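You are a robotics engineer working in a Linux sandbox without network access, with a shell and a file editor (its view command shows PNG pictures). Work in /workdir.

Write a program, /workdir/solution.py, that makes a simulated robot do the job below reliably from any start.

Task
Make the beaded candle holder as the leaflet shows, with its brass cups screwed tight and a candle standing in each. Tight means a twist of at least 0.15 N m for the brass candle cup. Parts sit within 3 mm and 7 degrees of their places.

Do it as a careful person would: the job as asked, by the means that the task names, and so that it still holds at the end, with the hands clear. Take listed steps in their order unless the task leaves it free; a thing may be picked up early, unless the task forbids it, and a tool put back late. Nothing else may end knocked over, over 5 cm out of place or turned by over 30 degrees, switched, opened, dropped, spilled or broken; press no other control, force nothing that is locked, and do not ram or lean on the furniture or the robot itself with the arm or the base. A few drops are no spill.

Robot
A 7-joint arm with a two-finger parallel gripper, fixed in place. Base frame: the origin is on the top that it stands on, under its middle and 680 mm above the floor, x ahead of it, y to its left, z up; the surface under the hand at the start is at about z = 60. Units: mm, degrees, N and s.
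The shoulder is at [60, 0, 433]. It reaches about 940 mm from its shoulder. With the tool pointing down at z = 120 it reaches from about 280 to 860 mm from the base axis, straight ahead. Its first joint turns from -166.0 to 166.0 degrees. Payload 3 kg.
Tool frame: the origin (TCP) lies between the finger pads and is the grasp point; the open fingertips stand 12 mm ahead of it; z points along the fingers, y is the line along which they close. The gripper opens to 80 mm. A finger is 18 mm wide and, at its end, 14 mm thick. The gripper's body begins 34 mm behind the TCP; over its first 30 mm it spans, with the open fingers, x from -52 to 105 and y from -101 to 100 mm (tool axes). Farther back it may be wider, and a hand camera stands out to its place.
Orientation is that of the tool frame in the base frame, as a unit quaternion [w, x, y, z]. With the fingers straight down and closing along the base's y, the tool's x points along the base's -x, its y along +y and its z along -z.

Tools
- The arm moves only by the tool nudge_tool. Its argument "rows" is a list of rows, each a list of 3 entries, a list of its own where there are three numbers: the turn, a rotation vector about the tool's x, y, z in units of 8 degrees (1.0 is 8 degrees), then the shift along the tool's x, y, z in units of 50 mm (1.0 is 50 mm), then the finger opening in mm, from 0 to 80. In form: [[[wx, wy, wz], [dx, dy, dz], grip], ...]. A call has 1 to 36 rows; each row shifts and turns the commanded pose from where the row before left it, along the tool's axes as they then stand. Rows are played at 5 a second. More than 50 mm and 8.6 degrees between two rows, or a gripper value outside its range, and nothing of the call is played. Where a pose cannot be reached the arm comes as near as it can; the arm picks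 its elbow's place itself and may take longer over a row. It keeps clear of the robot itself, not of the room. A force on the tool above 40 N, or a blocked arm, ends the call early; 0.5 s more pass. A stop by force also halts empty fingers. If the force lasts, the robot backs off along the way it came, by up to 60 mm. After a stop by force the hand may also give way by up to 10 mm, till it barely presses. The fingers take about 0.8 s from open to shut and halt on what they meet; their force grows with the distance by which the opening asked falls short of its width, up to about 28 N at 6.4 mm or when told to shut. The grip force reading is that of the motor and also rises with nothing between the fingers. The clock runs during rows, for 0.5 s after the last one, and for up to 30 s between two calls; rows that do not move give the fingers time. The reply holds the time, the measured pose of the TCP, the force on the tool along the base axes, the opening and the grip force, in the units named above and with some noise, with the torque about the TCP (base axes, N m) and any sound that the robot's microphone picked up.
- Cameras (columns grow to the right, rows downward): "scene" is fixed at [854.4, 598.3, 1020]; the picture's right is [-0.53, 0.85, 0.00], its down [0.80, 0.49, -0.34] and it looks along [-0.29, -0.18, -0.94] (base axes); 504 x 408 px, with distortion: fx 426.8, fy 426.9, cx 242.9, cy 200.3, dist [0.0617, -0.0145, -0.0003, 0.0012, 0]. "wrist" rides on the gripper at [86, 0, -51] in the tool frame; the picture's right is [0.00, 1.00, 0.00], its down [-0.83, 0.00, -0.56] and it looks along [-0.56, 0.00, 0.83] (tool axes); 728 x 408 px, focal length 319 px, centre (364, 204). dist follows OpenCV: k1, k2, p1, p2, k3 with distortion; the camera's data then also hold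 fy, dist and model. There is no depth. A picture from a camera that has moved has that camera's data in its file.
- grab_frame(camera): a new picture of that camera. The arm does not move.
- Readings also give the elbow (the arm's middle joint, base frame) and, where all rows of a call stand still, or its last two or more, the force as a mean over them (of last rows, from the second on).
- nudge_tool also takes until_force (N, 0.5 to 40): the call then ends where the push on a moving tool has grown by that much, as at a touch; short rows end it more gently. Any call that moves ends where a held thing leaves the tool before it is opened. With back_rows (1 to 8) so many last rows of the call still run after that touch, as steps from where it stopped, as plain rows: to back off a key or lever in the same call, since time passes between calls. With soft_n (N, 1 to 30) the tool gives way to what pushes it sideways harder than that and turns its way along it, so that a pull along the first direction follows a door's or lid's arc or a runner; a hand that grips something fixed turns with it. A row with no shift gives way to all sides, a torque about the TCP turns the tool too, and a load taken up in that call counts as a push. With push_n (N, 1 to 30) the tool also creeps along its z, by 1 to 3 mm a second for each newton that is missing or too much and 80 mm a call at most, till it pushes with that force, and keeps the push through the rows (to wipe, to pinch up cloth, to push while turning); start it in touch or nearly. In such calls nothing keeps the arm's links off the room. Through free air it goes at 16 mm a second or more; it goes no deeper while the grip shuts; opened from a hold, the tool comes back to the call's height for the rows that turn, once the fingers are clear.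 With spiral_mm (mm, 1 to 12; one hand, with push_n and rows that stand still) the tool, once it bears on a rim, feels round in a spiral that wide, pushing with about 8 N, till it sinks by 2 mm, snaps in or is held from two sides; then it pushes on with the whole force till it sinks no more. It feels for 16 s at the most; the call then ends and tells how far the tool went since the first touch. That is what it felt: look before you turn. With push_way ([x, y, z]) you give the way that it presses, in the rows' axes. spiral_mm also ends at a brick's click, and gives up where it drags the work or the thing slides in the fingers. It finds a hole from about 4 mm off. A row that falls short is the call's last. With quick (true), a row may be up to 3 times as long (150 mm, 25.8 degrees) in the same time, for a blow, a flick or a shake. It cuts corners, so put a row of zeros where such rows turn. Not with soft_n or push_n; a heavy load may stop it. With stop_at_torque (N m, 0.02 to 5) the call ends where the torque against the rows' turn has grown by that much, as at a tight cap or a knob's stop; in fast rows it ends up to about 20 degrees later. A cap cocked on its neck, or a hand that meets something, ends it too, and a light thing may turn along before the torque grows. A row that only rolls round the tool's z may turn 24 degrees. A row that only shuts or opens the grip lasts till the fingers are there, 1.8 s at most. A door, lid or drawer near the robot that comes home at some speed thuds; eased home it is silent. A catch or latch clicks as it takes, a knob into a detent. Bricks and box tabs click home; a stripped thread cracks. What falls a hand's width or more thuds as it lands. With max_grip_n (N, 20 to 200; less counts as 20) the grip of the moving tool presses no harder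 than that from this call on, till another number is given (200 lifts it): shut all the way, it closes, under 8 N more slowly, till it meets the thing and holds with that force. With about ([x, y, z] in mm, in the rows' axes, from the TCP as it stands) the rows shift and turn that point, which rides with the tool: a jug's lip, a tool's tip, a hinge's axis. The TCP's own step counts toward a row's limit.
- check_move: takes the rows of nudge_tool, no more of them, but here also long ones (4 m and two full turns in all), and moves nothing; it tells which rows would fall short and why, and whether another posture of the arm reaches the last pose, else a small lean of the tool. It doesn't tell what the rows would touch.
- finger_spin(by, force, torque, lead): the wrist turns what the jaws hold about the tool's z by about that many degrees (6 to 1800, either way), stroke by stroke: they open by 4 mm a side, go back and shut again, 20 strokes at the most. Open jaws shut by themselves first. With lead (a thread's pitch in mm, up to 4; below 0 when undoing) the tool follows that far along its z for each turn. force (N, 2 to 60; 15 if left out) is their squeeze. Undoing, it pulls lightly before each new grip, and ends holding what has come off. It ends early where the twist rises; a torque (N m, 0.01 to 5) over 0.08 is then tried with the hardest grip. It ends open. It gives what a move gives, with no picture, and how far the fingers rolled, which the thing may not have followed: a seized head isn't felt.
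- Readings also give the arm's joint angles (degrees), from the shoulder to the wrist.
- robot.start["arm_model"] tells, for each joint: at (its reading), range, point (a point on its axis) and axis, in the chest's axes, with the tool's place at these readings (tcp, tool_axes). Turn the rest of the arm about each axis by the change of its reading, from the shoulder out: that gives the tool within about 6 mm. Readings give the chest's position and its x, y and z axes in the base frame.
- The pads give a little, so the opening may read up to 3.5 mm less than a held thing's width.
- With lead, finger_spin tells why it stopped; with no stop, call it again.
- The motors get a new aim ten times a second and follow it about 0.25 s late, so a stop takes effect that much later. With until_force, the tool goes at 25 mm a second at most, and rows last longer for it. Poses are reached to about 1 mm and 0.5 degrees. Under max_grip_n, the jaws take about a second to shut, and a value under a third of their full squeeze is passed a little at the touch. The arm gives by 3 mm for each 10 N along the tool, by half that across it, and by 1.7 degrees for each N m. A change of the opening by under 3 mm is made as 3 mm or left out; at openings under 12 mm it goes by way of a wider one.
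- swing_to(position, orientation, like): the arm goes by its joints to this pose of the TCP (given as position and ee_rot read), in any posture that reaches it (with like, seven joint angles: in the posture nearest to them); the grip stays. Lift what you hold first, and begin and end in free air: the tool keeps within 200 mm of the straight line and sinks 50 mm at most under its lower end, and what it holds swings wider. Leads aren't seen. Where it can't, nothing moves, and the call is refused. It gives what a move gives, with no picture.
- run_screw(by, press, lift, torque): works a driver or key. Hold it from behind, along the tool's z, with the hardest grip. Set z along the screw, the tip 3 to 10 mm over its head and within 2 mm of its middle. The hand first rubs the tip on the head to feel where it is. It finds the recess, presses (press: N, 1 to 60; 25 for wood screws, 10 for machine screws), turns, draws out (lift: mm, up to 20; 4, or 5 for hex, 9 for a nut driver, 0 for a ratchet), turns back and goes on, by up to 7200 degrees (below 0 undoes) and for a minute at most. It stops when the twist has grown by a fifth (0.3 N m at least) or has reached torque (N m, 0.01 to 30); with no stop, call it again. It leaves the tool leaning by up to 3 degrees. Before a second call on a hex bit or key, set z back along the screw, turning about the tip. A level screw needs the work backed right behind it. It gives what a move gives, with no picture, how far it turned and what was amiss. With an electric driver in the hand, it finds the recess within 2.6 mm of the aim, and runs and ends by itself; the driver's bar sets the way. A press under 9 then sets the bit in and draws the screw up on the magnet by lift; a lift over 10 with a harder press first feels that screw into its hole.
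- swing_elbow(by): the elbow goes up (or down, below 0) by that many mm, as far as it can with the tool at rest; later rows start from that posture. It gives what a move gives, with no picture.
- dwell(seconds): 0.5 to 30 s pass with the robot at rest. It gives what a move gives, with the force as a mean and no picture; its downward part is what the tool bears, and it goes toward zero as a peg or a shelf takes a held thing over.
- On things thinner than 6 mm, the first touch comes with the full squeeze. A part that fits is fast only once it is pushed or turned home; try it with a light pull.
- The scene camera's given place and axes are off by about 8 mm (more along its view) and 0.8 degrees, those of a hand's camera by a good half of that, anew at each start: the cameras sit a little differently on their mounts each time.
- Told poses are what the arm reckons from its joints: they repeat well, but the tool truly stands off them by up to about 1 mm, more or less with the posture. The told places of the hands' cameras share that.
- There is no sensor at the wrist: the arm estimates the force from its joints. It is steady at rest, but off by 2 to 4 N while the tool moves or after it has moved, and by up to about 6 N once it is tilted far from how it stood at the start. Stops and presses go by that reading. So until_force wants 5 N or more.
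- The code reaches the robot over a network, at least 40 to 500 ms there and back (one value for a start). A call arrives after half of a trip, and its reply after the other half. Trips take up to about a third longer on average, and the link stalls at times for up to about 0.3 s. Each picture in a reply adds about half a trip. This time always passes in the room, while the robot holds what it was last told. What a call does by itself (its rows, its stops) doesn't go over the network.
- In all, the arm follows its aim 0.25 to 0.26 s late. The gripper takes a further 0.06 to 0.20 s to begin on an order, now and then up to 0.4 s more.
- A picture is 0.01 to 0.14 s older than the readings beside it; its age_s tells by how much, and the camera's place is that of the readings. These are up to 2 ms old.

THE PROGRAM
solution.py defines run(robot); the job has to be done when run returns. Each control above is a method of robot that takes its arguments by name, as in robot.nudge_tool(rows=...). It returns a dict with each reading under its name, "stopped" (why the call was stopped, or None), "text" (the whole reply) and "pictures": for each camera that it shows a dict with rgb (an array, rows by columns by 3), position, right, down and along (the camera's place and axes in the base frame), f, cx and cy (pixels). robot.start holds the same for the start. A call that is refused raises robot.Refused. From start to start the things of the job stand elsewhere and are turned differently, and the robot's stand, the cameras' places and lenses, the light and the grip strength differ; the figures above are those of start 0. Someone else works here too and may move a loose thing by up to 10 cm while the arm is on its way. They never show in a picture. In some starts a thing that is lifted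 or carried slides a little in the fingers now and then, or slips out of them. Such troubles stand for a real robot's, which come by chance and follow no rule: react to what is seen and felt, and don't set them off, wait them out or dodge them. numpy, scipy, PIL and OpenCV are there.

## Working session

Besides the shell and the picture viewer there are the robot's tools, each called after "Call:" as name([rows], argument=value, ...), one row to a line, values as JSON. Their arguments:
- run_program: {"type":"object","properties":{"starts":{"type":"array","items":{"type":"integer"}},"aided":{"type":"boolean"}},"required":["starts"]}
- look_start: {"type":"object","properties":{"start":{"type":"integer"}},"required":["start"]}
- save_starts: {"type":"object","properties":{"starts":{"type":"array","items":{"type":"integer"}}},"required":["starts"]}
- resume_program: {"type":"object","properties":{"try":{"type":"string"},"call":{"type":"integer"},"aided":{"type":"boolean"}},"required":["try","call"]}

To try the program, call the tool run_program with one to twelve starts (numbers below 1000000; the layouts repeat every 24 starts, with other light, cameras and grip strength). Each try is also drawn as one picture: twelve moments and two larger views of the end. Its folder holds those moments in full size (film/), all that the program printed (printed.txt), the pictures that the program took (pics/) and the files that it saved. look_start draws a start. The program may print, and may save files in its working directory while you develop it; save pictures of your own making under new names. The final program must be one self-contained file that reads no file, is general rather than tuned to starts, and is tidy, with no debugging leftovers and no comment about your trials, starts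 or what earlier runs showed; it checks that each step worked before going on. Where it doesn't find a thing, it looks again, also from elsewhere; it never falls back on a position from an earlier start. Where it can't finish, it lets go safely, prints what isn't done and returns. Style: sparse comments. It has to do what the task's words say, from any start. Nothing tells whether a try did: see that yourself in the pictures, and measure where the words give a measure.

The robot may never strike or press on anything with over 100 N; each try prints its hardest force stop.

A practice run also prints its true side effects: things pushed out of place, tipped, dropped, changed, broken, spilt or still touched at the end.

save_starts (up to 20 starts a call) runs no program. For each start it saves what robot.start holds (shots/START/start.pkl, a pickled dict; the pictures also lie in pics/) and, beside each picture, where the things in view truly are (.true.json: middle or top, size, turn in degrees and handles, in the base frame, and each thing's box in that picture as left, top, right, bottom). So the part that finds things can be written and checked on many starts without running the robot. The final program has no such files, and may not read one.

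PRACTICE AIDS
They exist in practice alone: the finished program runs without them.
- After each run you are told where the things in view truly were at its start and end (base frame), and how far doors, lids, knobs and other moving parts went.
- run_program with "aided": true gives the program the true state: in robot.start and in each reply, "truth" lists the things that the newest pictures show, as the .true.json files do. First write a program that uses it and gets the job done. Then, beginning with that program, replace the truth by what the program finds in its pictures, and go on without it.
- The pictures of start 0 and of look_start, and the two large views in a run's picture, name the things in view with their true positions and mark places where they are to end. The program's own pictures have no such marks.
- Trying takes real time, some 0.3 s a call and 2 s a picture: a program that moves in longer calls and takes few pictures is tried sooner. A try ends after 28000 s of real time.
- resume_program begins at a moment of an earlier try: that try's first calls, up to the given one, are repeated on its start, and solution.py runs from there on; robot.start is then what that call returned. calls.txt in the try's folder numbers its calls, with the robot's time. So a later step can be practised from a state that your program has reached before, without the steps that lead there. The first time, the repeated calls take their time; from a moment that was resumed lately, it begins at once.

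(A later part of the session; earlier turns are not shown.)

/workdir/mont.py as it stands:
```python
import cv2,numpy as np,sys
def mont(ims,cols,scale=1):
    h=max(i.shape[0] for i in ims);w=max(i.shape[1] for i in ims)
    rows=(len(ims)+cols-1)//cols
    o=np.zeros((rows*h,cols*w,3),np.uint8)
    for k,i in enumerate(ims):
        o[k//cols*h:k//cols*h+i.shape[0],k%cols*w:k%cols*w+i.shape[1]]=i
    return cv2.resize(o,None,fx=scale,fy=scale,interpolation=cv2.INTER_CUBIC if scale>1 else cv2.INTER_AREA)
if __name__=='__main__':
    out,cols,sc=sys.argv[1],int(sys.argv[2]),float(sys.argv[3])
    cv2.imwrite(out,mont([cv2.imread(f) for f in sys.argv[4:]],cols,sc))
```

Call:
run_program(starts=[0,1,2,3,7,9,10,12,13,19,20,22], aided=true)

```text
start 0: the program ran to its end; ended at 48 s after 31 calls; force stops 0; side effects: none; picture: runs/016_start0/film.png
truly, at the start (base frame, mm): teal drum bead middle [705.0, 233.0, 80.0], turned 138.0 degrees; pink saucer bead middle [855.0, 291.0, 76.0], turned 138.0 degrees; wooden ball bead middle [753.0, 286.0, 83.0], turned 138.0 degrees; yellow faceted bead middle [710.0, 131.0, 79.0], turned 138.0 degrees; green saucer bead middle [395.0, 441.0, 76.0], turned 150.0 degrees; wooden ball bead middle [758.0, 184.0, 83.0], turned 138.0 degrees; teal drum bead middle [807.0, 237.0, 80.0], turned 138.0 degrees; pink saucer bead middle [802.0, 339.0, 76.0], turned 138.0 degrees; beeswax candle middle [442.0, 664.0, 111.0], turned 150.0 degrees; beeswax candle middle [406.0, 602.0, 111.0], turned 150.0 degrees; beeswax candle middle [369.0, 540.0, 111.0], turned 150.0 degrees; brass candle cup middle [504.0, 628.0, 85.0], turned 60.0 degrees; brass candle cup middle [468.0, 566.0, 85.0], turned 60.0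 degrees; brass candle cup middle [432.0, 504.0, 85.0], turned 60.0 degrees; candle holder leaflet middle [398.0, 163.0, 193.0], turned 135.0 degrees; orange faceted bead middle [333.0, 478.0, 79.0], turned 150.0 degrees
truly, at the end (base frame, mm): teal drum bead middle [705.0, 233.0, 80.0], turned 138.0 degrees; pink saucer bead middle [855.0, 291.0, 76.0], turned 138.0 degrees; wooden ball bead middle [753.0, 286.0, 83.0], turned 138.0 degrees; yellow faceted bead middle [710.0, 131.0, 79.0], turned 138.0 degrees; green saucer bead middle [395.0, 441.0, 76.0], turned 150.0 degrees; wooden ball bead middle [758.0, 184.0, 83.0], turned 138.0 degrees; teal drum bead middle [807.0, 237.0, 80.0], turned 138.0 degrees; pink saucer bead middle [802.0, 339.0, 76.0], turned 138.0 degrees; beeswax candle middle [442.0, 664.0, 111.0], turned 150.0 degrees; beeswax candle middle [406.0, 602.0, 111.0], turned 150.0 degrees; beeswax candle middle [369.0, 540.0, 111.0], turned 150.0 degrees; brass candle cup middle [504.0, 628.0, 85.0], turned 60.0 degrees; brass candle cup middle [468.0, 566.0, 85.0], turned 60.0 degrees; brass candle cup middle [432.0, 504.0, 85.0], turned 60.0 degrees; candle board middle [419.0, 553.0, 72.0], turned 150.0 degrees; orange faceted bead middle [333.0, 478.0, 79.0], turned 150.0 degrees

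start 1: the program ran to its end; ended at 45 s after 31 calls; force stops 0; side effects: none; picture: runs/016_start1/film.png
truly, at the start (base frame, mm): teal drum bead middle [332.0, 198.0, 20.0], turned -7.0 degrees; pink saucer bead middle [243.0, 63.0, 16.0], turned -7.0 degrees; wooden ball bead middle [323.0, 126.0, 23.0], turned -7.0 degrees; yellow faceted bead middle [269.0, 278.0, 19.0], turned -7.0 degrees; green saucer bead middle [715.0, 326.0, 16.0], turned 19.0 degrees; wooden ball bead middle [260.0, 206.0, 23.0], turned -7.0 degrees; teal drum bead middle [252.0, 135.0, 20.0], turned -7.0 degrees; pink saucer bead middle [315.0, 55.0, 16.0], turned -7.0 degrees; beeswax candle middle [854.0, 145.0, 51.0], turned 19.0 degrees; beeswax candle middle [831.0, 213.0, 51.0], turned 19.0 degrees; beeswax candle middle [807.0, 281.0, 51.0], turned 19.0 degrees; brass candle cup middle [786.0, 122.0, 25.0], turned -71.0 degrees; brass candle cup middle [763.0, 190.0, 25.0], turned -71.0 degrees; brass candle cup middle [739.0, 258.0, 25.0], turned -71.0 degrees; terrazzo candle base middle [545.0, 230.0, 64.0], turned 0.0 degrees; bead board middle [292.0, 166.0, 7.0], turned -7.0 degrees
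truly, at the end (base frame, mm): teal drum bead middle [332.0, 198.0, 20.0], turned -7.0 degrees; pink saucer bead middle [243.0, 63.0, 16.0], turned -7.0 degrees; wooden ball bead middle [323.0, 126.0, 23.0], turned -7.0 degrees; yellow faceted bead middle [269.0, 278.0, 19.0], turned -7.0 degrees; green saucer bead middle [715.0, 326.0, 16.0], turned 19.0 degrees; wooden ball bead middle [260.0, 206.0, 23.0], turned -7.0 degrees; teal drum bead middle [252.0, 135.0, 20.0], turned -7.0 degrees; pink saucer bead middle [315.0, 55.0, 16.0], turned -7.0 degrees; beeswax candle middle [854.0, 145.0, 51.0], turned 19.0 degrees; beeswax candle middle [831.0, 213.0, 51.0], turned 19.0 degrees; beeswax candle middle [807.0, 281.0, 51.0], turned 19.0 degrees; brass candle cup middle [786.0, 122.0, 25.0], turned -71.0 degrees; brass candle cup middle [763.0, 190.0, 25.0], turned -71.0 degrees; brass candle cup middle [739.0, 258.0, 25.0], turned -71.0 degrees; candle board middle [785.0, 235.0, 12.0], turned 19.0 degrees; orange faceted bead middle [783.0, 349.0, 19.0], turned 19.0 degrees

start 2: the program ran to its end; ended at 45 s after 31 calls; force stops 0; side effects: none; picture: runs/016_start2/film.png
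truly, at the start (base frame, mm): teal drum bead middle [735.0, 217.0, 80.0], turned 129.0 degrees; pink saucer bead middle [892.0, 253.0, 76.0], turned 129.0 degrees; wooden ball bead middle [791.0, 263.0, 83.0], turned 129.0 degrees; yellow faceted bead middle [726.0, 116.0, 79.0], turned 129.0 degrees; green saucer bead middle [397.0, 456.0, 76.0], turned 143.0 degrees; wooden ball bead middle [781.0, 162.0, 83.0], turned 129.0 degrees; teal drum bead middle [837.0, 207.0, 80.0], turned 129.0 degrees; pink saucer bead middle [847.0, 309.0, 76.0], turned 129.0 degrees; beeswax candle middle [469.0, 672.0, 111.0], turned 143.0 degrees; beeswax candle middle [426.0, 615.0, 111.0], turned 143.0 degrees; beeswax candle middle [383.0, 557.0, 111.0], turned 143.0 degrees; brass candle cup middle [527.0, 629.0, 85.0], turned 53.0 degrees; brass candle cup middle [484.0, 571.0, 85.0], turned 53.0 degrees; brass candle cup middle [440.0, 514.0, 85.0], turned 53.0 degrees; candle holder leaflet middle [334.0, 241.0, 193.0], turned 135.0 degrees; orange faceted bead middle [340.0, 499.0, 79.0], turned 143.0 degrees
truly, at the end (base frame, mm): teal drum bead middle [735.0, 217.0, 80.0], turned 129.0 degrees; pink saucer bead middle [892.0, 253.0, 76.0], turned 129.0 degrees; wooden ball bead middle [791.0, 263.0, 83.0], turned 129.0 degrees; yellow faceted bead middle [726.0, 116.0, 79.0], turned 129.0 degrees; green saucer bead middle [397.0, 456.0, 76.0], turned 143.0 degrees; wooden ball bead middle [781.0, 162.0, 83.0], turned 129.0 degrees; teal drum bead middle [837.0, 207.0, 80.0], turned 129.0 degrees; pink saucer bead middle [847.0, 309.0, 76.0], turned 129.0 degrees; beeswax candle middle [469.0, 672.0, 111.0], turned 143.0 degrees; beeswax candle middle [426.0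, 615.0, 111.0], turned 143.0 degrees; beeswax candle middle [383.0, 557.0, 111.0], turned 143.0 degrees; brass candle cup middle [527.0, 629.0, 85.0], turned 53.0 degrees; brass candle cup middle [484.0, 571.0, 85.0], turned 53.0 degrees; brass candle cup middle [440.0, 514.0, 85.0], turned 53.0 degrees; candle board middle [433.0, 564.0, 72.0], turned 143.0 degrees; orange faceted bead middle [340.0, 499.0, 79.0], turned 143.0 degrees

start 3: the program ran to its end; ended at 46 s after 31 calls; force stops 0; side effects: none; picture: runs/016_start3/film.png
truly, at the start (base frame, mm): teal drum bead middle [389.0, 330.0, 20.0], turned 2.0 degrees; pink saucer bead middle [322.0, 183.0, 16.0], turned 2.0 degrees; wooden ball bead middle [391.0, 258.0, 23.0], turned 2.0 degrees; yellow faceted bead middle [314.0, 399.0, 19.0], turned 2.0 degrees; green saucer bead middle [815.0, 302.0, 16.0], turned -10.0 degrees; wooden ball bead middle [317.0, 327.0, 23.0], turned 2.0 degrees; teal drum bead middle [319.0, 255.0, 20.0], turned 2.0 degrees; pink saucer bead middle [394.0, 186.0, 16.0], turned 2.0 degrees; beeswax candle middle [849.0, 77.0, 51.0], turned -10.0 degrees; beeswax candle middle [861.0, 148.0, 51.0], turned -10.0 degrees; beeswax candle middle [874.0, 219.0, 51.0], turned -10.0 degrees; brass candle cup middle [778.0, 89.0, 25.0], turned -100.0 degrees; brass candle cup middle [790.0, 160.0, 25.0], turned -100.0 degrees; brass candle cup middle [803.0, 231.0, 25.0], turned -100.0 degrees; purple drum bead middle [386.0, 401.0, 20.0], turned 2.0 degrees; bead board middle [354.0, 292.0, 7.0], turned 2.0 degrees
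truly, at the end (base frame, mm): pink saucer bead middle [322.0, 183.0, 16.0], turned 2.0 degrees; wooden ball bead middle [391.0, 258.0, 23.0], turned 2.0 degrees; green saucer bead middle [815.0, 302.0, 16.0], turned -10.0 degrees; teal drum bead middle [319.0, 255.0, 20.0], turned 2.0 degrees; pink saucer bead middle [394.0, 186.0, 16.0], turned 2.0 degrees; beeswax candle middle [849.0, 77.0, 51.0], turned -10.0 degrees; beeswax candle middle [861.0, 148.0, 51.0], turned -10.0 degrees; beeswax candle middle [874.0, 219.0, 51.0], turned -10.0 degrees; brass candle cup middle [778.0, 89.0, 25.0], turned -100.0 degrees; brass candle cup middle [790.0, 160.0, 25.0], turned -100.0 degrees; brass candle cup middle [803.0, 231.0, 25.0], turned -100.0 degrees; candle board middle [832.0, 190.0, 12.0], turned -10.0 degrees; orange faceted bead middle [886.0, 290.0, 19.0], turned -10.0 degrees; terrazzo candle base middle [595.0, 280.0, 64.0], turned 0.0 degrees; candle holder leaflet middle [697.0, 485.0, 133.0], turned -8.0 degrees

start 7: the program ran to its end; ended at 49 s after 31 calls; force stops 0; side effects: none; picture: runs/016_start7/film.png
truly, at the start (base frame, mm): teal drum bead middle [707.0, 250.0, 80.0], turned 134.0 degrees; pink saucer bead middle [860.0, 298.0, 76.0], turned 134.0 degrees; wooden ball bead middle [758.0, 300.0, 83.0], turned 134.0 degrees; yellow faceted bead middle [705.0, 148.0, 79.0], turned 134.0 degrees; green saucer bead middle [368.0, 442.0, 76.0], turned 140.0 degrees; wooden ball bead middle [757.0, 198.0, 83.0], turned 134.0 degrees; teal drum bead middle [808.0, 248.0, 80.0], turned 134.0 degrees; pink saucer bead middle [810.0, 350.0, 76.0], turned 134.0 degrees; beeswax candle middle [452.0, 654.0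, 111.0], turned 140.0 degrees; beeswax candle middle [406.0, 599.0, 111.0], turned 140.0 degrees; beeswax candle middle [359.0, 544.0, 111.0], turned 140.0 degrees; brass candle cup middle [507.0, 607.0, 85.0], turned 50.0 degrees; brass candle cup middle [461.0, 552.0, 85.0], turned 50.0 degrees; brass candle cup middle [414.0, 497.0, 85.0], turned 50.0 degrees; candle holder leaflet middle [398.0, 180.0, 193.0], turned 136.0 degrees; purple drum bead middle [655.0, 200.0, 80.0], turned 134.0 degrees
truly, at the end (base frame, mm): teal drum bead middle [707.0, 250.0, 80.0], turned 134.0 degrees; pink saucer bead middle [860.0, 298.0, 76.0], turned 134.0 degrees; wooden ball bead middle [758.0, 300.0, 83.0], turned 134.0 degrees; yellow faceted bead middle [705.0, 148.0, 79.0], turned 134.0 degrees; green saucer bead middle [368.0, 442.0, 76.0], turned 140.0 degrees; wooden ball bead middle [757.0, 198.0, 83.0], turned 134.0 degrees; teal drum bead middle [808.0, 248.0, 80.0], turned 134.0 degrees; pink saucer bead middle [810.0, 350.0, 76.0], turned 134.0 degrees; beeswax candle middle [452.0, 654.0, 111.0], turned 140.0 degrees; beeswax candle middle [406.0, 599.0, 111.0], turned 140.0 degrees; beeswax candle middle [359.0, 544.0, 111.0], turned 140.0 degrees; brass candle cup middle [507.0, 607.0, 85.0], turned 50.0 degrees; brass candle cup middle [461.0, 552.0, 85.0], turned 50.0 degrees; brass candle cup middle [414.0, 497.0, 85.0], turned 50.0 degrees; candle board middle [410.0, 548.0, 72.0], turned 140.0 degrees; orange faceted bead middle [313.0, 489.0, 79.0], turned 140.0 degrees

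start 9: the program ran to its end; ended at 47 s after 31 calls; force stops 0; side effects: none; picture: runs/016_start9/film.png
truly, at the start (base frame, mm): teal drum bead middle [363.0, 270.0, 20.0], turned -9.0 degrees; wooden ball bead middle [352.0, 198.0, 23.0], turned -9.0 degrees; yellow faceted bead middle [302.0, 352.0, 19.0], turned -9.0 degrees; green saucer bead middle [762.0, 292.0, 16.0], turned -4.0 degrees; wooden ball bead middle [292.0, 280.0, 23.0], turned -9.0 degrees; beeswax candle middle [817.0, 71.0, 51.0], turned -4.0 degrees; beeswax candle middle [822.0, 143.0, 51.0], turned -4.0 degrees; beeswax candle middle [828.0, 215.0, 51.0], turned -4.0 degrees; brass candle cup middle [745.0, 77.0, 25.0], turned -94.0 degrees; brass candle cup middle [750.0, 148.0, 25.0], turned -94.0 degrees; brass candle cup middle [756.0, 220.0, 25.0], turned -94.0 degrees; terrazzo candle base middle [545.0, 230.0, 64.0], turned 0.0 degrees; bead board middle [322.0, 239.0, 7.0], turned -9.0 degrees; purple drum bead middle [374.0, 341.0, 20.0], turned -9.0 degrees; candle board middle [789.0, 181.0, 12.0], turned -4.0 degrees; brass p letter middle [153.0, 196.0, 14.0], turned 0.0 degrees
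truly, at the end (base frame, mm): pink saucer bead middle [270.0, 138.0, 16.0], turned -9.0 degrees; green saucer bead middle [762.0, 292.0, 16.0], turned -4.0 degrees; wooden ball bead middle [292.0, 280.0, 23.0], turned -9.0 degrees; teal drum bead middle [281.0, 209.0, 20.0], turned -9.0 degrees; pink saucer bead middle [341.0, 127.0, 16.0], turned -9.0 degrees; beeswax candle middle [817.0, 71.0, 51.0], turned -4.0 degrees; beeswax candle middle [822.0, 143.0, 51.0], turned -4.0 degrees; beeswax candle middle [828.0, 215.0, 51.0], turned -4.0 degrees; brass candle cup middle [745.0, 77.0, 25.0], turned -94.0 degrees; brass candle cup middle [750.0, 148.0, 25.0], turned -94.0 degrees; brass candle cup middle [756.0, 220.0, 25.0], turned -94.0 degrees; candle board middle [789.0, 181.0, 12.0], turned -4.0 degrees; orange faceted bead middle [834.0, 286.0, 19.0], turned -4.0 degrees; terrazzo candle base middle [545.0, 230.0, 64.0], turned 0.0 degrees; candle holder leaflet middle [545.0, 505.0, 133.0], turned 0.0 degrees

start 10: the program ran to its end; ended at 52 s after 31 calls; force stops 0; side effects: none; picture: runs/016_start10/film.png
truly, at the start (base frame, mm): teal drum bead middle [376.0, 181.0, 20.0], turned -2.0 degrees; wooden ball bead middle [374.0, 109.0, 23.0], turned -2.0 degrees; yellow faceted bead middle [306.0, 255.0, 19.0], turned -2.0 degrees; green saucer bead middle [784.0, 239.0, 16.0], turned 12.0 degrees; wooden ball bead middle [304.0, 183.0, 23.0], turned -2.0 degrees; teal drum bead middle [302.0, 111.0, 20.0], turned -2.0 degrees; pink saucer bead middle [371.0, 37.0, 16.0], turned -2.0 degrees; beeswax candle middle [898.0, 42.0, 51.0], turned 12.0 degrees; beeswax candle middle [883.0, 112.0, 51.0], turned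 12.0 degrees; beeswax candle middle [869.0, 183.0, 51.0], turned 12.0 degrees; brass candle cup middle [827.0, 27.0, 25.0], turned -78.0 degrees; brass candle cup middle [813.0, 98.0, 25.0], turned -78.0 degrees; brass candle cup middle [798.0, 168.0, 25.0], turned -78.0 degrees; terrazzo candle base middle [595.0, 180.0, 64.0], turned 0.0 degrees; bead board middle [339.0, 146.0, 7.0], turned -2.0 degrees; purple drum bead middle [378.0, 253.0, 20.0], turned -2.0 degrees
truly, at the end (base frame, mm): teal drum bead middle [376.0, 181.0, 20.0], turned -2.0 degrees; pink saucer bead middle [299.0, 39.0, 16.0], turned -2.0 degrees; wooden ball bead middle [374.0, 109.0, 23.0], turned -2.0 degrees; yellow faceted bead middle [306.0, 255.0, 19.0], turned -2.0 degrees; green saucer bead middle [784.0, 239.0, 16.0], turned 12.0 degrees; wooden ball bead middle [304.0, 183.0, 23.0], turned -2.0 degrees; teal drum bead middle [302.0, 111.0, 20.0], turned -2.0 degrees; pink saucer bead middle [371.0, 37.0, 16.0], turned -2.0 degrees; beeswax candle middle [898.0, 42.0, 51.0], turned 12.0 degrees; beeswax candle middle [883.0, 112.0, 51.0], turned 12.0 degrees; beeswax candle middle [869.0, 183.0, 51.0], turned 12.0 degrees; brass candle cup middle [827.0, 27.0, 25.0], turned -78.0 degrees; brass candle cup middle [813.0, 98.0, 25.0], turned -78.0 degrees; brass candle cup middle [798.0, 168.0, 25.0], turned -78.0 degrees; candle board middle [841.0, 140.0, 12.0], turned 12.0 degrees; orange faceted bead middle [854.0, 253.0, 19.0], turned 12.0 degrees

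start 12: the program ran to its end; ended at 45 s after 31 calls; force stops 0; side effects: none; picture: runs/016_start12/film.png
truly, at the start (base frame, mm): teal drum bead middle [650.0, -346.0, 80.0], turned 94.0 degrees; pink saucer bead middle [799.0, -408.0, 76.0], turned 94.0 degrees; wooden ball bead middle [722.0, -341.0, 83.0], turned 94.0 degrees; yellow faceted bead middle [584.0, -423.0, 79.0], turned 94.0 degrees; green saucer bead middle [570.0, 9.0, 76.0], turned 97.0 degrees; wooden ball bead middle [656.0, -418.0, 83.0], turned 94.0 degrees; teal drum bead middle [727.0, -413.0, 80.0], turned 94.0 degrees; pink saucer bead middle [794.0, -336.0, 76.0], turned 94.0 degrees; beeswax candle middle [776.0, 107.0, 111.0], turned 97.0 degrees; beeswax candle middle [704.0, 98.0, 111.0], turned 97.0 degrees; beeswax candle middle [633.0, 89.0, 111.0], turned 97.0 degrees; brass candle cup middle [785.0, 35.0, 85.0], turned 7.0 degrees; brass candle cup middle [713.0, 26.0, 85.0], turned 7.0 degrees; brass candle cup middle [642.0, 18.0, 85.0], turned 7.0 degrees; candle holder leaflet middle [410.0, -158.0, 193.0], turned 89.0 degrees; purple drum bead middle [579.0, -351.0, 80.0], turned 94.0 degrees
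truly, at the end (base frame, mm): teal drum bead middle [650.0, -346.0, 80.0], turned 94.0 degrees; pink saucer bead middle [799.0, -408.0, 76.0], turned 94.0 degrees; wooden ball bead middle [722.0, -341.0, 83.0], turned 94.0 degrees; yellow faceted bead middle [584.0, -423.0, 79.0], turned 94.0 degrees; green saucer bead middle [570.0, 9.0, 76.0], turned 97.0 degrees; wooden ball bead middle [656.0, -418.0, 83.0], turned 94.0 degrees; teal drum bead middle [727.0, -413.0, 80.0], turned 94.0 degrees; pink saucer bead middle [794.0, -336.0, 76.0], turned 94.0 degrees; beeswax candle middle [776.0, 107.0, 111.0], turned 97.0 degrees; beeswax candle middle [704.0, 98.0, 111.0], turned 97.0 degrees; beeswax candle middle [633.0, 89.0, 111.0], turned 97.0 degrees; brass candle cup middle [785.0, 35.0, 85.0], turned 7.0 degrees; brass candle cup middle [713.0, 26.0, 85.0], turned 7.0 degrees; brass candle cup middle [642.0, 18.0, 85.0], turned 7.0 degrees; candle board middle [673.0, 58.0, 72.0], turned 97.0 degrees; orange faceted bead middle [561.0, 80.0, 79.0], turned 97.0 degrees

start 13: the program ran to its end; ended at 47 s after 31 calls; force stops 0; side effects: none; picture: runs/016_start13/film.png
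truly, at the start (base frame, mm): teal drum bead middle [723.0, 222.0, 80.0], turned 120.0 degrees; pink saucer bead middle [884.0, 233.0, 76.0], turned 120.0 degrees; wooden ball bead middle [785.0, 258.0, 83.0], turned 120.0 degrees; yellow faceted bead middle [698.0, 123.0, 79.0], turned 120.0 degrees; green saucer bead middle [389.0, 466.0, 76.0], turned 135.0 degrees; wooden ball bead middle [760.0, 160.0, 83.0], turned 120.0 degrees; teal drum bead middle [822.0, 196.0, 80.0], turned 120.0 degrees; pink saucer bead middle [847.0, 295.0, 76.0], turned 120.0 degrees; beeswax candle middle [491.0, 670.0, 111.0], turned 135.0 degrees; beeswax candle middle [440.0, 619.0, 111.0], turned 135.0 degrees; beeswax candle middle [389.0, 568.0, 111.0], turned 135.0 degrees; brass candle cup middle [542.0, 619.0, 85.0], turned 45.0 degrees; brass candle cup middle [491.0, 568.0, 85.0], turned 45.0 degrees; brass candle cup middle [440.0, 517.0, 85.0], turned 45.0 degrees; candle holder leaflet middle [397.0, 173.0, 193.0], turned 134.0 degrees; terrazzo candle base middle [583.0, 364.0, 124.0], turned 135.0 degrees
truly, at the end (base frame, mm): teal drum bead middle [723.0, 222.0, 80.0], turned 120.0 degrees; pink saucer bead middle [884.0, 233.0, 76.0], turned 120.0 degrees; wooden ball bead middle [785.0, 258.0, 83.0], turned 120.0 degrees; yellow faceted bead middle [698.0, 123.0, 79.0], turned 120.0 degrees; green saucer bead middle [389.0, 466.0, 76.0], turned 135.0 degrees; wooden ball bead middle [760.0, 160.0, 83.0], turned 120.0 degrees; teal drum bead middle [822.0, 196.0, 80.0], turned 120.0 degrees; pink saucer bead middle [847.0, 295.0, 76.0], turned 120.0 degrees; beeswax candle middle [491.0, 670.0, 111.0], turned 135.0 degrees; beeswax candle middle [440.0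, 619.0, 111.0], turned 135.0 degrees; beeswax candle middle [389.0, 568.0, 111.0], turned 135.0 degrees; brass candle cup middle [542.0, 619.0, 85.0], turned 45.0 degrees; brass candle cup middle [491.0, 568.0, 85.0], turned 45.0 degrees; brass candle cup middle [440.0, 517.0, 85.0], turned 45.0 degrees; orange faceted bead middle [338.0, 517.0, 79.0], turned 135.0 degrees; candle board middle [440.0, 568.0, 72.0], turned 135.0 degrees

start 19: the program ran to its end; ended at 47 s after 31 calls; force stops 0; side effects: none; picture: runs/016_start19/film.png
truly, at the start (base frame, mm): teal drum bead middle [706.0, 209.0, 80.0], turned 120.0 degrees; pink saucer bead middle [866.0, 220.0, 76.0], turned 120.0 degrees; wooden ball bead middle [768.0, 246.0, 83.0], turned 120.0 degrees; yellow faceted bead middle [680.0, 111.0, 79.0], turned 120.0 degrees; green saucer bead middle [345.0, 436.0, 76.0], turned 122.0 degrees; wooden ball bead middle [742.0, 147.0, 83.0], turned 120.0 degrees; teal drum bead middle [804.0, 184.0, 80.0], turned 120.0 degrees; pink saucer bead middle [830.0, 282.0, 76.0], turned 120.0 degrees; beeswax candle middle [491.0, 611.0, 111.0], turned 122.0 degrees; beeswax candle middle [430.0, 573.0, 111.0], turned 122.0 degrees; beeswax candle middle [368.0, 535.0, 111.0], turned 122.0 degrees; brass candle cup middle [529.0, 550.0, 85.0], turned 32.0 degrees; brass candle cup middle [467.0, 512.0, 85.0], turned 32.0 degrees; brass candle cup middle [406.0, 474.0, 85.0], turned 32.0 degrees; orange faceted bead middle [307.0, 498.0, 79.0], turned 122.0 degrees; candle board middle [418.0, 524.0, 72.0], turned 122.0 degrees
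truly, at the end (base frame, mm): teal drum bead middle [706.0, 209.0, 80.0], turned 120.0 degrees; pink saucer bead middle [866.0, 220.0, 76.0], turned 120.0 degrees; wooden ball bead middle [768.0, 246.0, 83.0], turned 120.0 degrees; yellow faceted bead middle [680.0, 111.0, 79.0], turned 120.0 degrees; green saucer bead middle [345.0, 436.0, 76.0], turned 122.0 degrees; wooden ball bead middle [742.0, 147.0, 83.0], turned 120.0 degrees; teal drum bead middle [804.0, 184.0, 80.0], turned 120.0 degrees; pink saucer bead middle [830.0, 282.0, 76.0], turned 120.0 degrees; beeswax candle middle [491.0, 611.0, 111.0], turned 122.0 degrees; beeswax candle middle [430.0, 573.0, 111.0], turned 122.0 degrees; beeswax candle middle [368.0, 535.0, 111.0], turned 122.0 degrees; brass candle cup middle [529.0, 550.0, 85.0], turned 32.0 degrees; brass candle cup middle [467.0, 512.0, 85.0], turned 32.0 degrees; brass candle cup middle [406.0, 474.0, 85.0], turned 32.0 degrees; candle board middle [418.0, 524.0, 72.0], turned 122.0 degrees; orange faceted bead middle [307.0, 498.0, 79.0], turned 122.0 degrees

start 20: the program ran to its end; ended at 60 s after 31 calls; force stops 0; side effects: none; picture: runs/016_start20/film.png
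truly, at the start (base frame, mm): teal drum bead middle [396.0, 230.0, 20.0], turned 0.0 degrees; pink saucer bead middle [324.0, 85.0, 16.0], turned 0.0 degrees; wooden ball bead middle [396.0, 158.0, 23.0], turned 0.0 degrees; yellow faceted bead middle [323.0, 301.0, 19.0], turned 0.0 degrees; green saucer bead middle [795.0, 198.0, 16.0], turned -8.0 degrees; wooden ball bead middle [324.0, 229.0, 23.0], turned 0.0 degrees; teal drum bead middle [324.0, 157.0, 20.0], turned 0.0 degrees; pink saucer bead middle [396.0, 86.0, 16.0], turned 0.0 degrees; beeswax candle middle [837.0, -25.0, 51.0], turned -8.0 degrees; beeswax candle middle [847.0, 46.0, 51.0], turned -8.0 degrees; beeswax candle middle [857.0, 117.0, 51.0], turned -8.0 degrees; brass candle cup middle [766.0, -16.0, 25.0], turned -98.0 degrees; brass candle cup middle [776.0, 56.0, 25.0], turned -98.0 degrees; brass candle cup middle [785.0, 127.0, 25.0], turned -98.0 degrees; blank type spacer middle [203.0, 90.0, 14.0], turned 0.0 degrees; bead board middle [360.0, 194.0, 7.0], turned 0.0 degrees
truly, at the end (base frame, mm): pink saucer bead middle [324.0, 85.0, 16.0], turned 0.0 degrees; wooden ball bead middle [396.0, 158.0, 23.0], turned 0.0 degrees; green saucer bead middle [795.0, 198.0, 16.0], turned -8.0 degrees; pink saucer bead middle [396.0, 86.0, 16.0], turned 0.0 degrees; beeswax candle middle [837.0, -25.0, 51.0], turned -8.0 degrees; beeswax candle middle [847.0, 46.0, 51.0], turned -8.0 degrees; beeswax candle middle [857.0, 117.0, 51.0], turned -8.0 degrees; brass candle cup middle [766.0, -16.0, 25.0], turned -98.0 degrees; brass candle cup middle [776.0, 56.0, 25.0], turned -98.0 degrees; brass candle cup middle [785.0, 127.0, 25.0], turned -98.0 degrees; candle board middle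 [816.0, 86.0, 12.0], turned -8.0 degrees; orange faceted bead middle [867.0, 189.0, 19.0], turned -8.0 degrees; terrazzo candle base middle [595.0, 180.0, 64.0], turned 0.0 degrees; candle holder leaflet middle [595.0, 455.0, 133.0], turned 0.0 degrees

start 22: the program ran to its end; ended at 55 s after 31 calls; force stops 0; side effects: none; picture: runs/016_start22/film.png
truly, at the start (base frame, mm): teal drum bead middle [735.0, 232.0, 80.0], turned 120.0 degrees; pink saucer bead middle [896.0, 242.0, 76.0], turned 120.0 degrees; wooden ball bead middle [797.0, 268.0, 83.0], turned 120.0 degrees; yellow faceted bead middle [709.0, 134.0, 79.0], turned 120.0 degrees; green saucer bead middle [389.0, 461.0, 76.0], turned 146.0 degrees; wooden ball bead middle [771.0, 170.0, 83.0], turned 120.0 degrees; teal drum bead middle [833.0, 206.0, 80.0], turned 120.0 degrees; pink saucer bead middle [859.0, 304.0, 76.0], turned 120.0 degrees; beeswax candle middle [452.0, 679.0, 111.0], turned 146.0 degrees; beeswax candle middle [411.0, 620.0, 111.0], turned 146.0 degrees; beeswax candle middle [371.0, 561.0, 111.0], turned 146.0 degrees; brass candle cup middle [512.0, 639.0, 85.0], turned 56.0 degrees; brass candle cup middle [471.0, 579.0, 85.0], turned 56.0 degrees; brass candle cup middle [430.0, 520.0, 85.0], turned 56.0 degrees; candle holder leaflet middle [396.0, 172.0, 193.0], turned 136.0 degrees; purple drum bead middle [673.0, 196.0, 80.0], turned 120.0 degrees
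truly, at the end (base frame, mm): teal drum bead middle [735.0, 232.0, 80.0], turned 120.0 degrees; pink saucer bead middle [896.0, 242.0, 76.0], turned 120.0 degrees; wooden ball bead middle [797.0, 268.0, 83.0], turned 120.0 degrees; yellow faceted bead middle [709.0, 134.0, 79.0], turned 120.0 degrees; green saucer bead middle [389.0, 461.0, 76.0], turned 146.0 degrees; wooden ball bead middle [771.0, 170.0, 83.0], turned 120.0 degrees; teal drum bead middle [833.0, 206.0, 80.0], turned 120.0 degrees; pink saucer bead middle [859.0, 304.0, 76.0], turned 120.0 degrees; beeswax candle middle [452.0, 679.0, 111.0], turned 146.0 degrees; beeswax candle middle [411.0, 620.0, 111.0], turned 146.0 degrees; beeswax candle middle [371.0, 561.0, 111.0], turned 146.0 degrees; brass candle cup middle [512.0, 639.0, 85.0], turned 56.0 degrees; brass candle cup middle [471.0, 579.0, 85.0], turned 56.0 degrees; brass candle cup middle [430.0, 520.0, 85.0], turned 56.0 degrees; candle board middle [421.0, 570.0, 72.0], turned 146.0 degrees; orange faceted bead middle [330.0, 501.0, 79.0], turned 146.0 degrees
```

```bash
cd /workdir; ls runs | tail -12
```

```text
016_start0
016_start1
016_start10
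016_start12
016_start13
016_start19
016_start2
016_start20
016_start22
016_start3
016_start7
016_start9
```

```bash
cd /workdir; cat runs/016_*/printed.txt; python3 mont.py v/t.png 4 0.66 $(for s in 0 1 2 3 7 9 10 12 13 19 20 22; do echo runs/016_start$s/top1.png runs/016_start$s/cal2.png; done)
```

```text
(no output)
```

View /workdir/v/t.png

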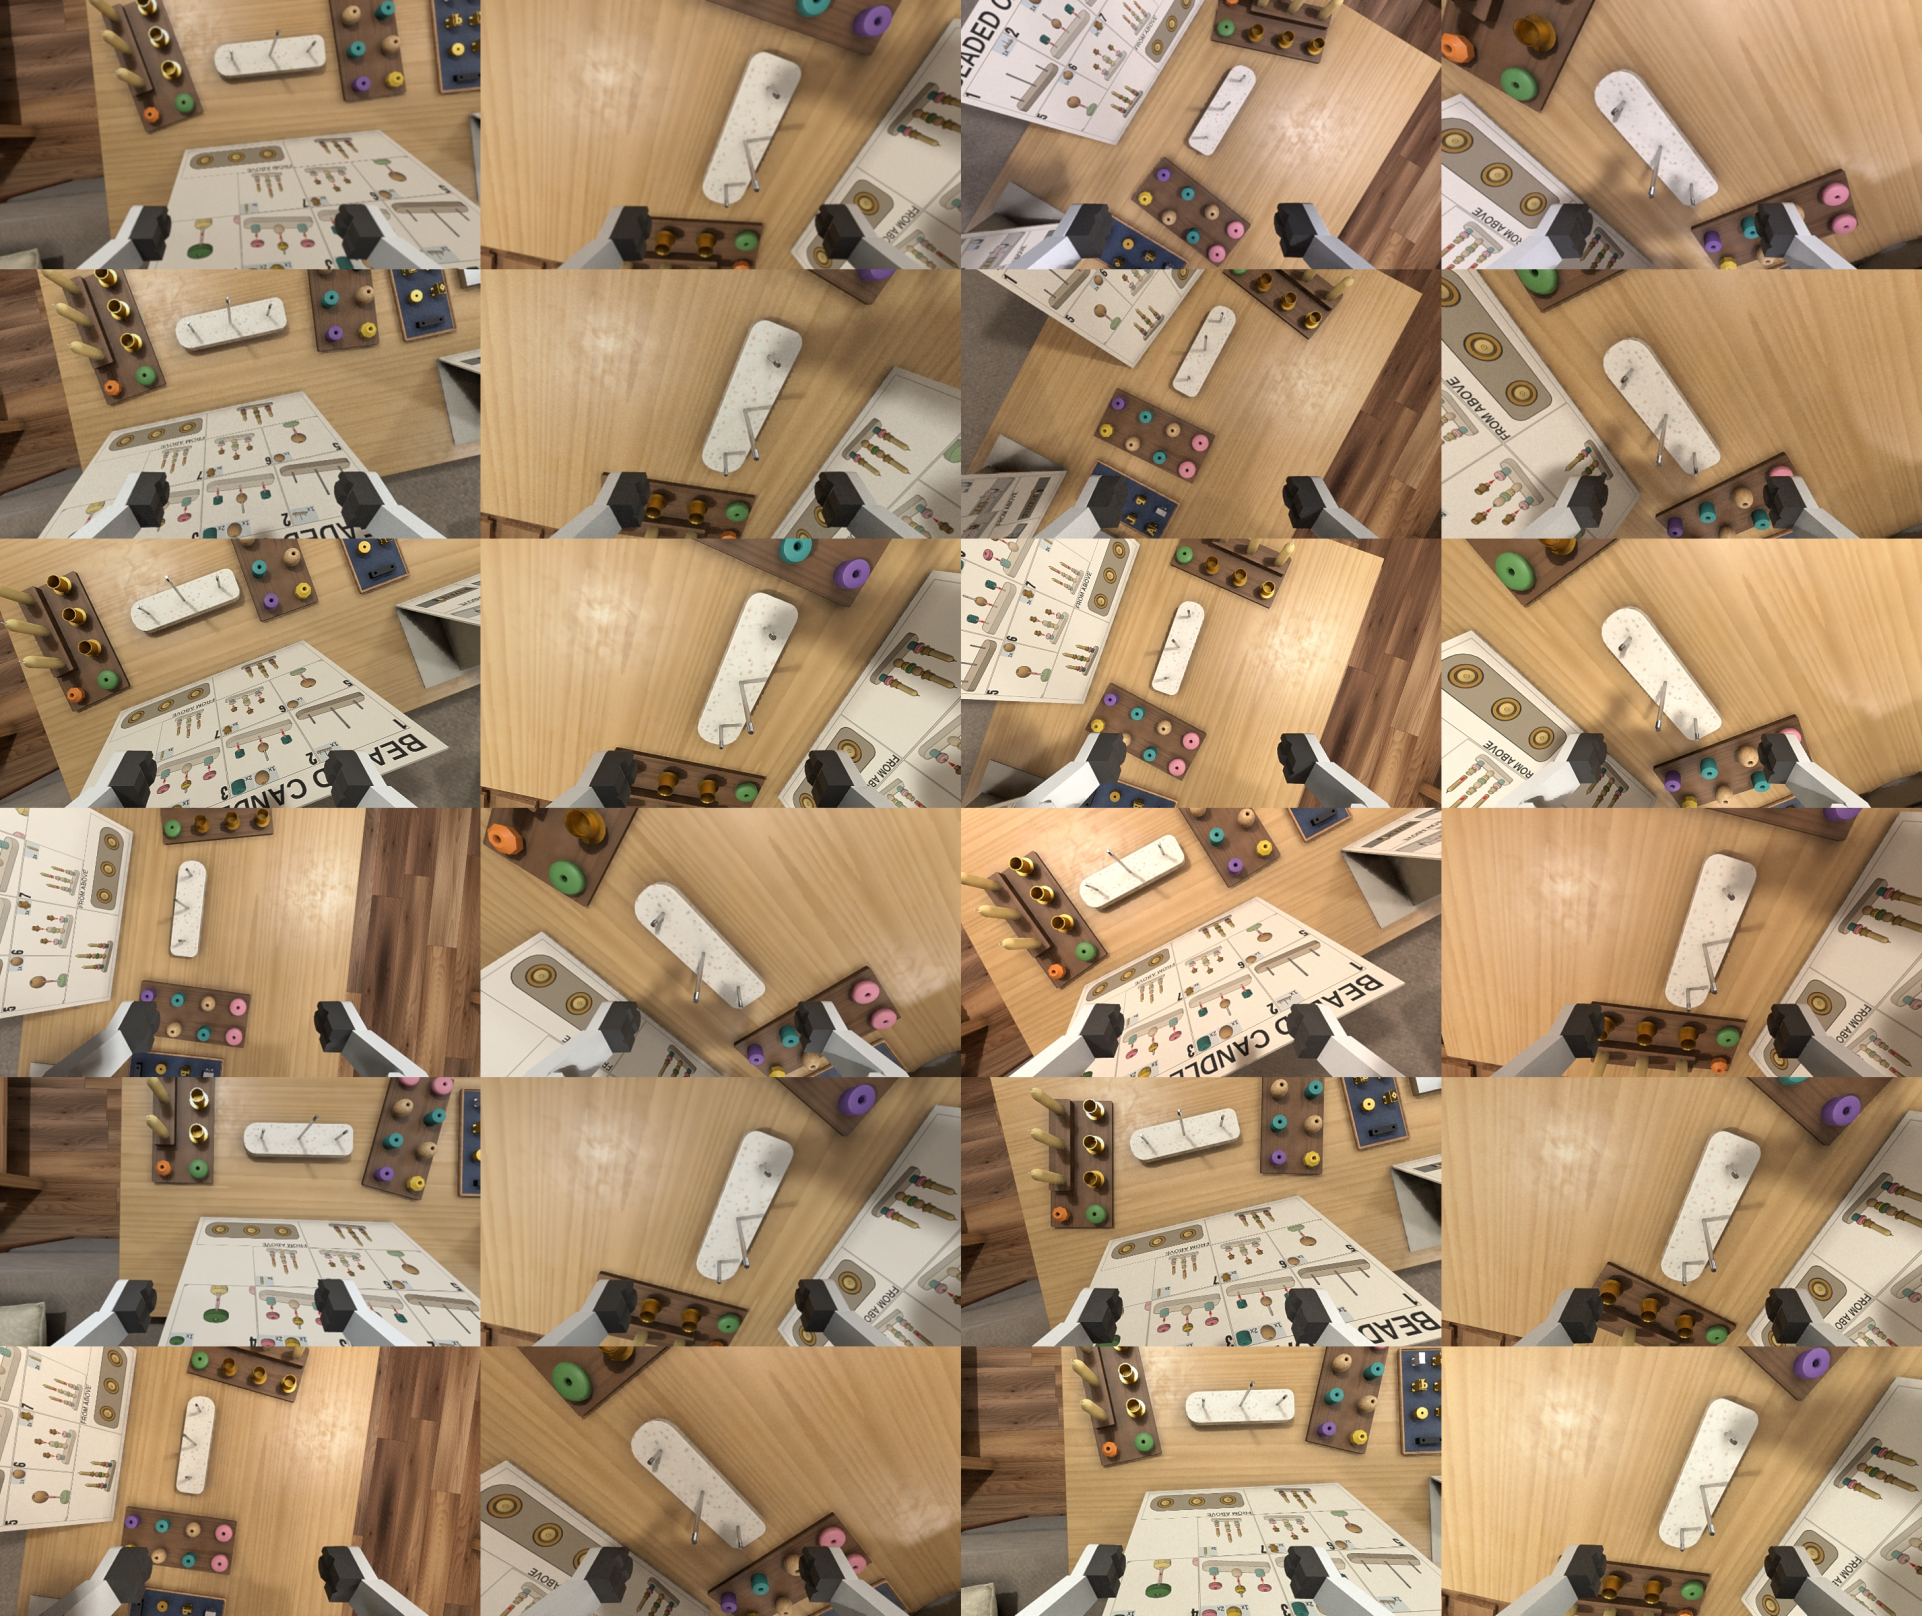

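```bash
cd /workdir; python3 - <<'EOF'
import cv2,numpy as np
from mont import mont
def c(f,x,y,w=200,h=150): 
    im=cv2.imread(f); x=min(max(0,x-w//2),728-w); y=min(max(0,y-h//2),408-h); return cv2.resize(im[y:y+h,x:x+w],(640,480),interpolation=cv2.INTER_CUBIC)
R='runs/010_start15/'
ims=[c(R+'y_hover.png',364,333),c(R+'g_hover.png',364,333),c(R+'w2_hover.png',364,333),c(R+'c1_hover.png',364,310,260,195),c('runs/008_start15/t1_pre.png',610,255),c('runs/015_start15/k3_hover.png',364,250),c('runs/015_start15/k1_pre.png',364,240),c('runs/008_start15/t1_hover.png',380,180),c('runs/015_start15/end2.png',364,200,260,195)]
cv2.imwrite('v/t.png',np.vstack([np.hstack(ims[i:i+3]) for i in (0,3,6)]))
EOF
```

```text
(no output)
```

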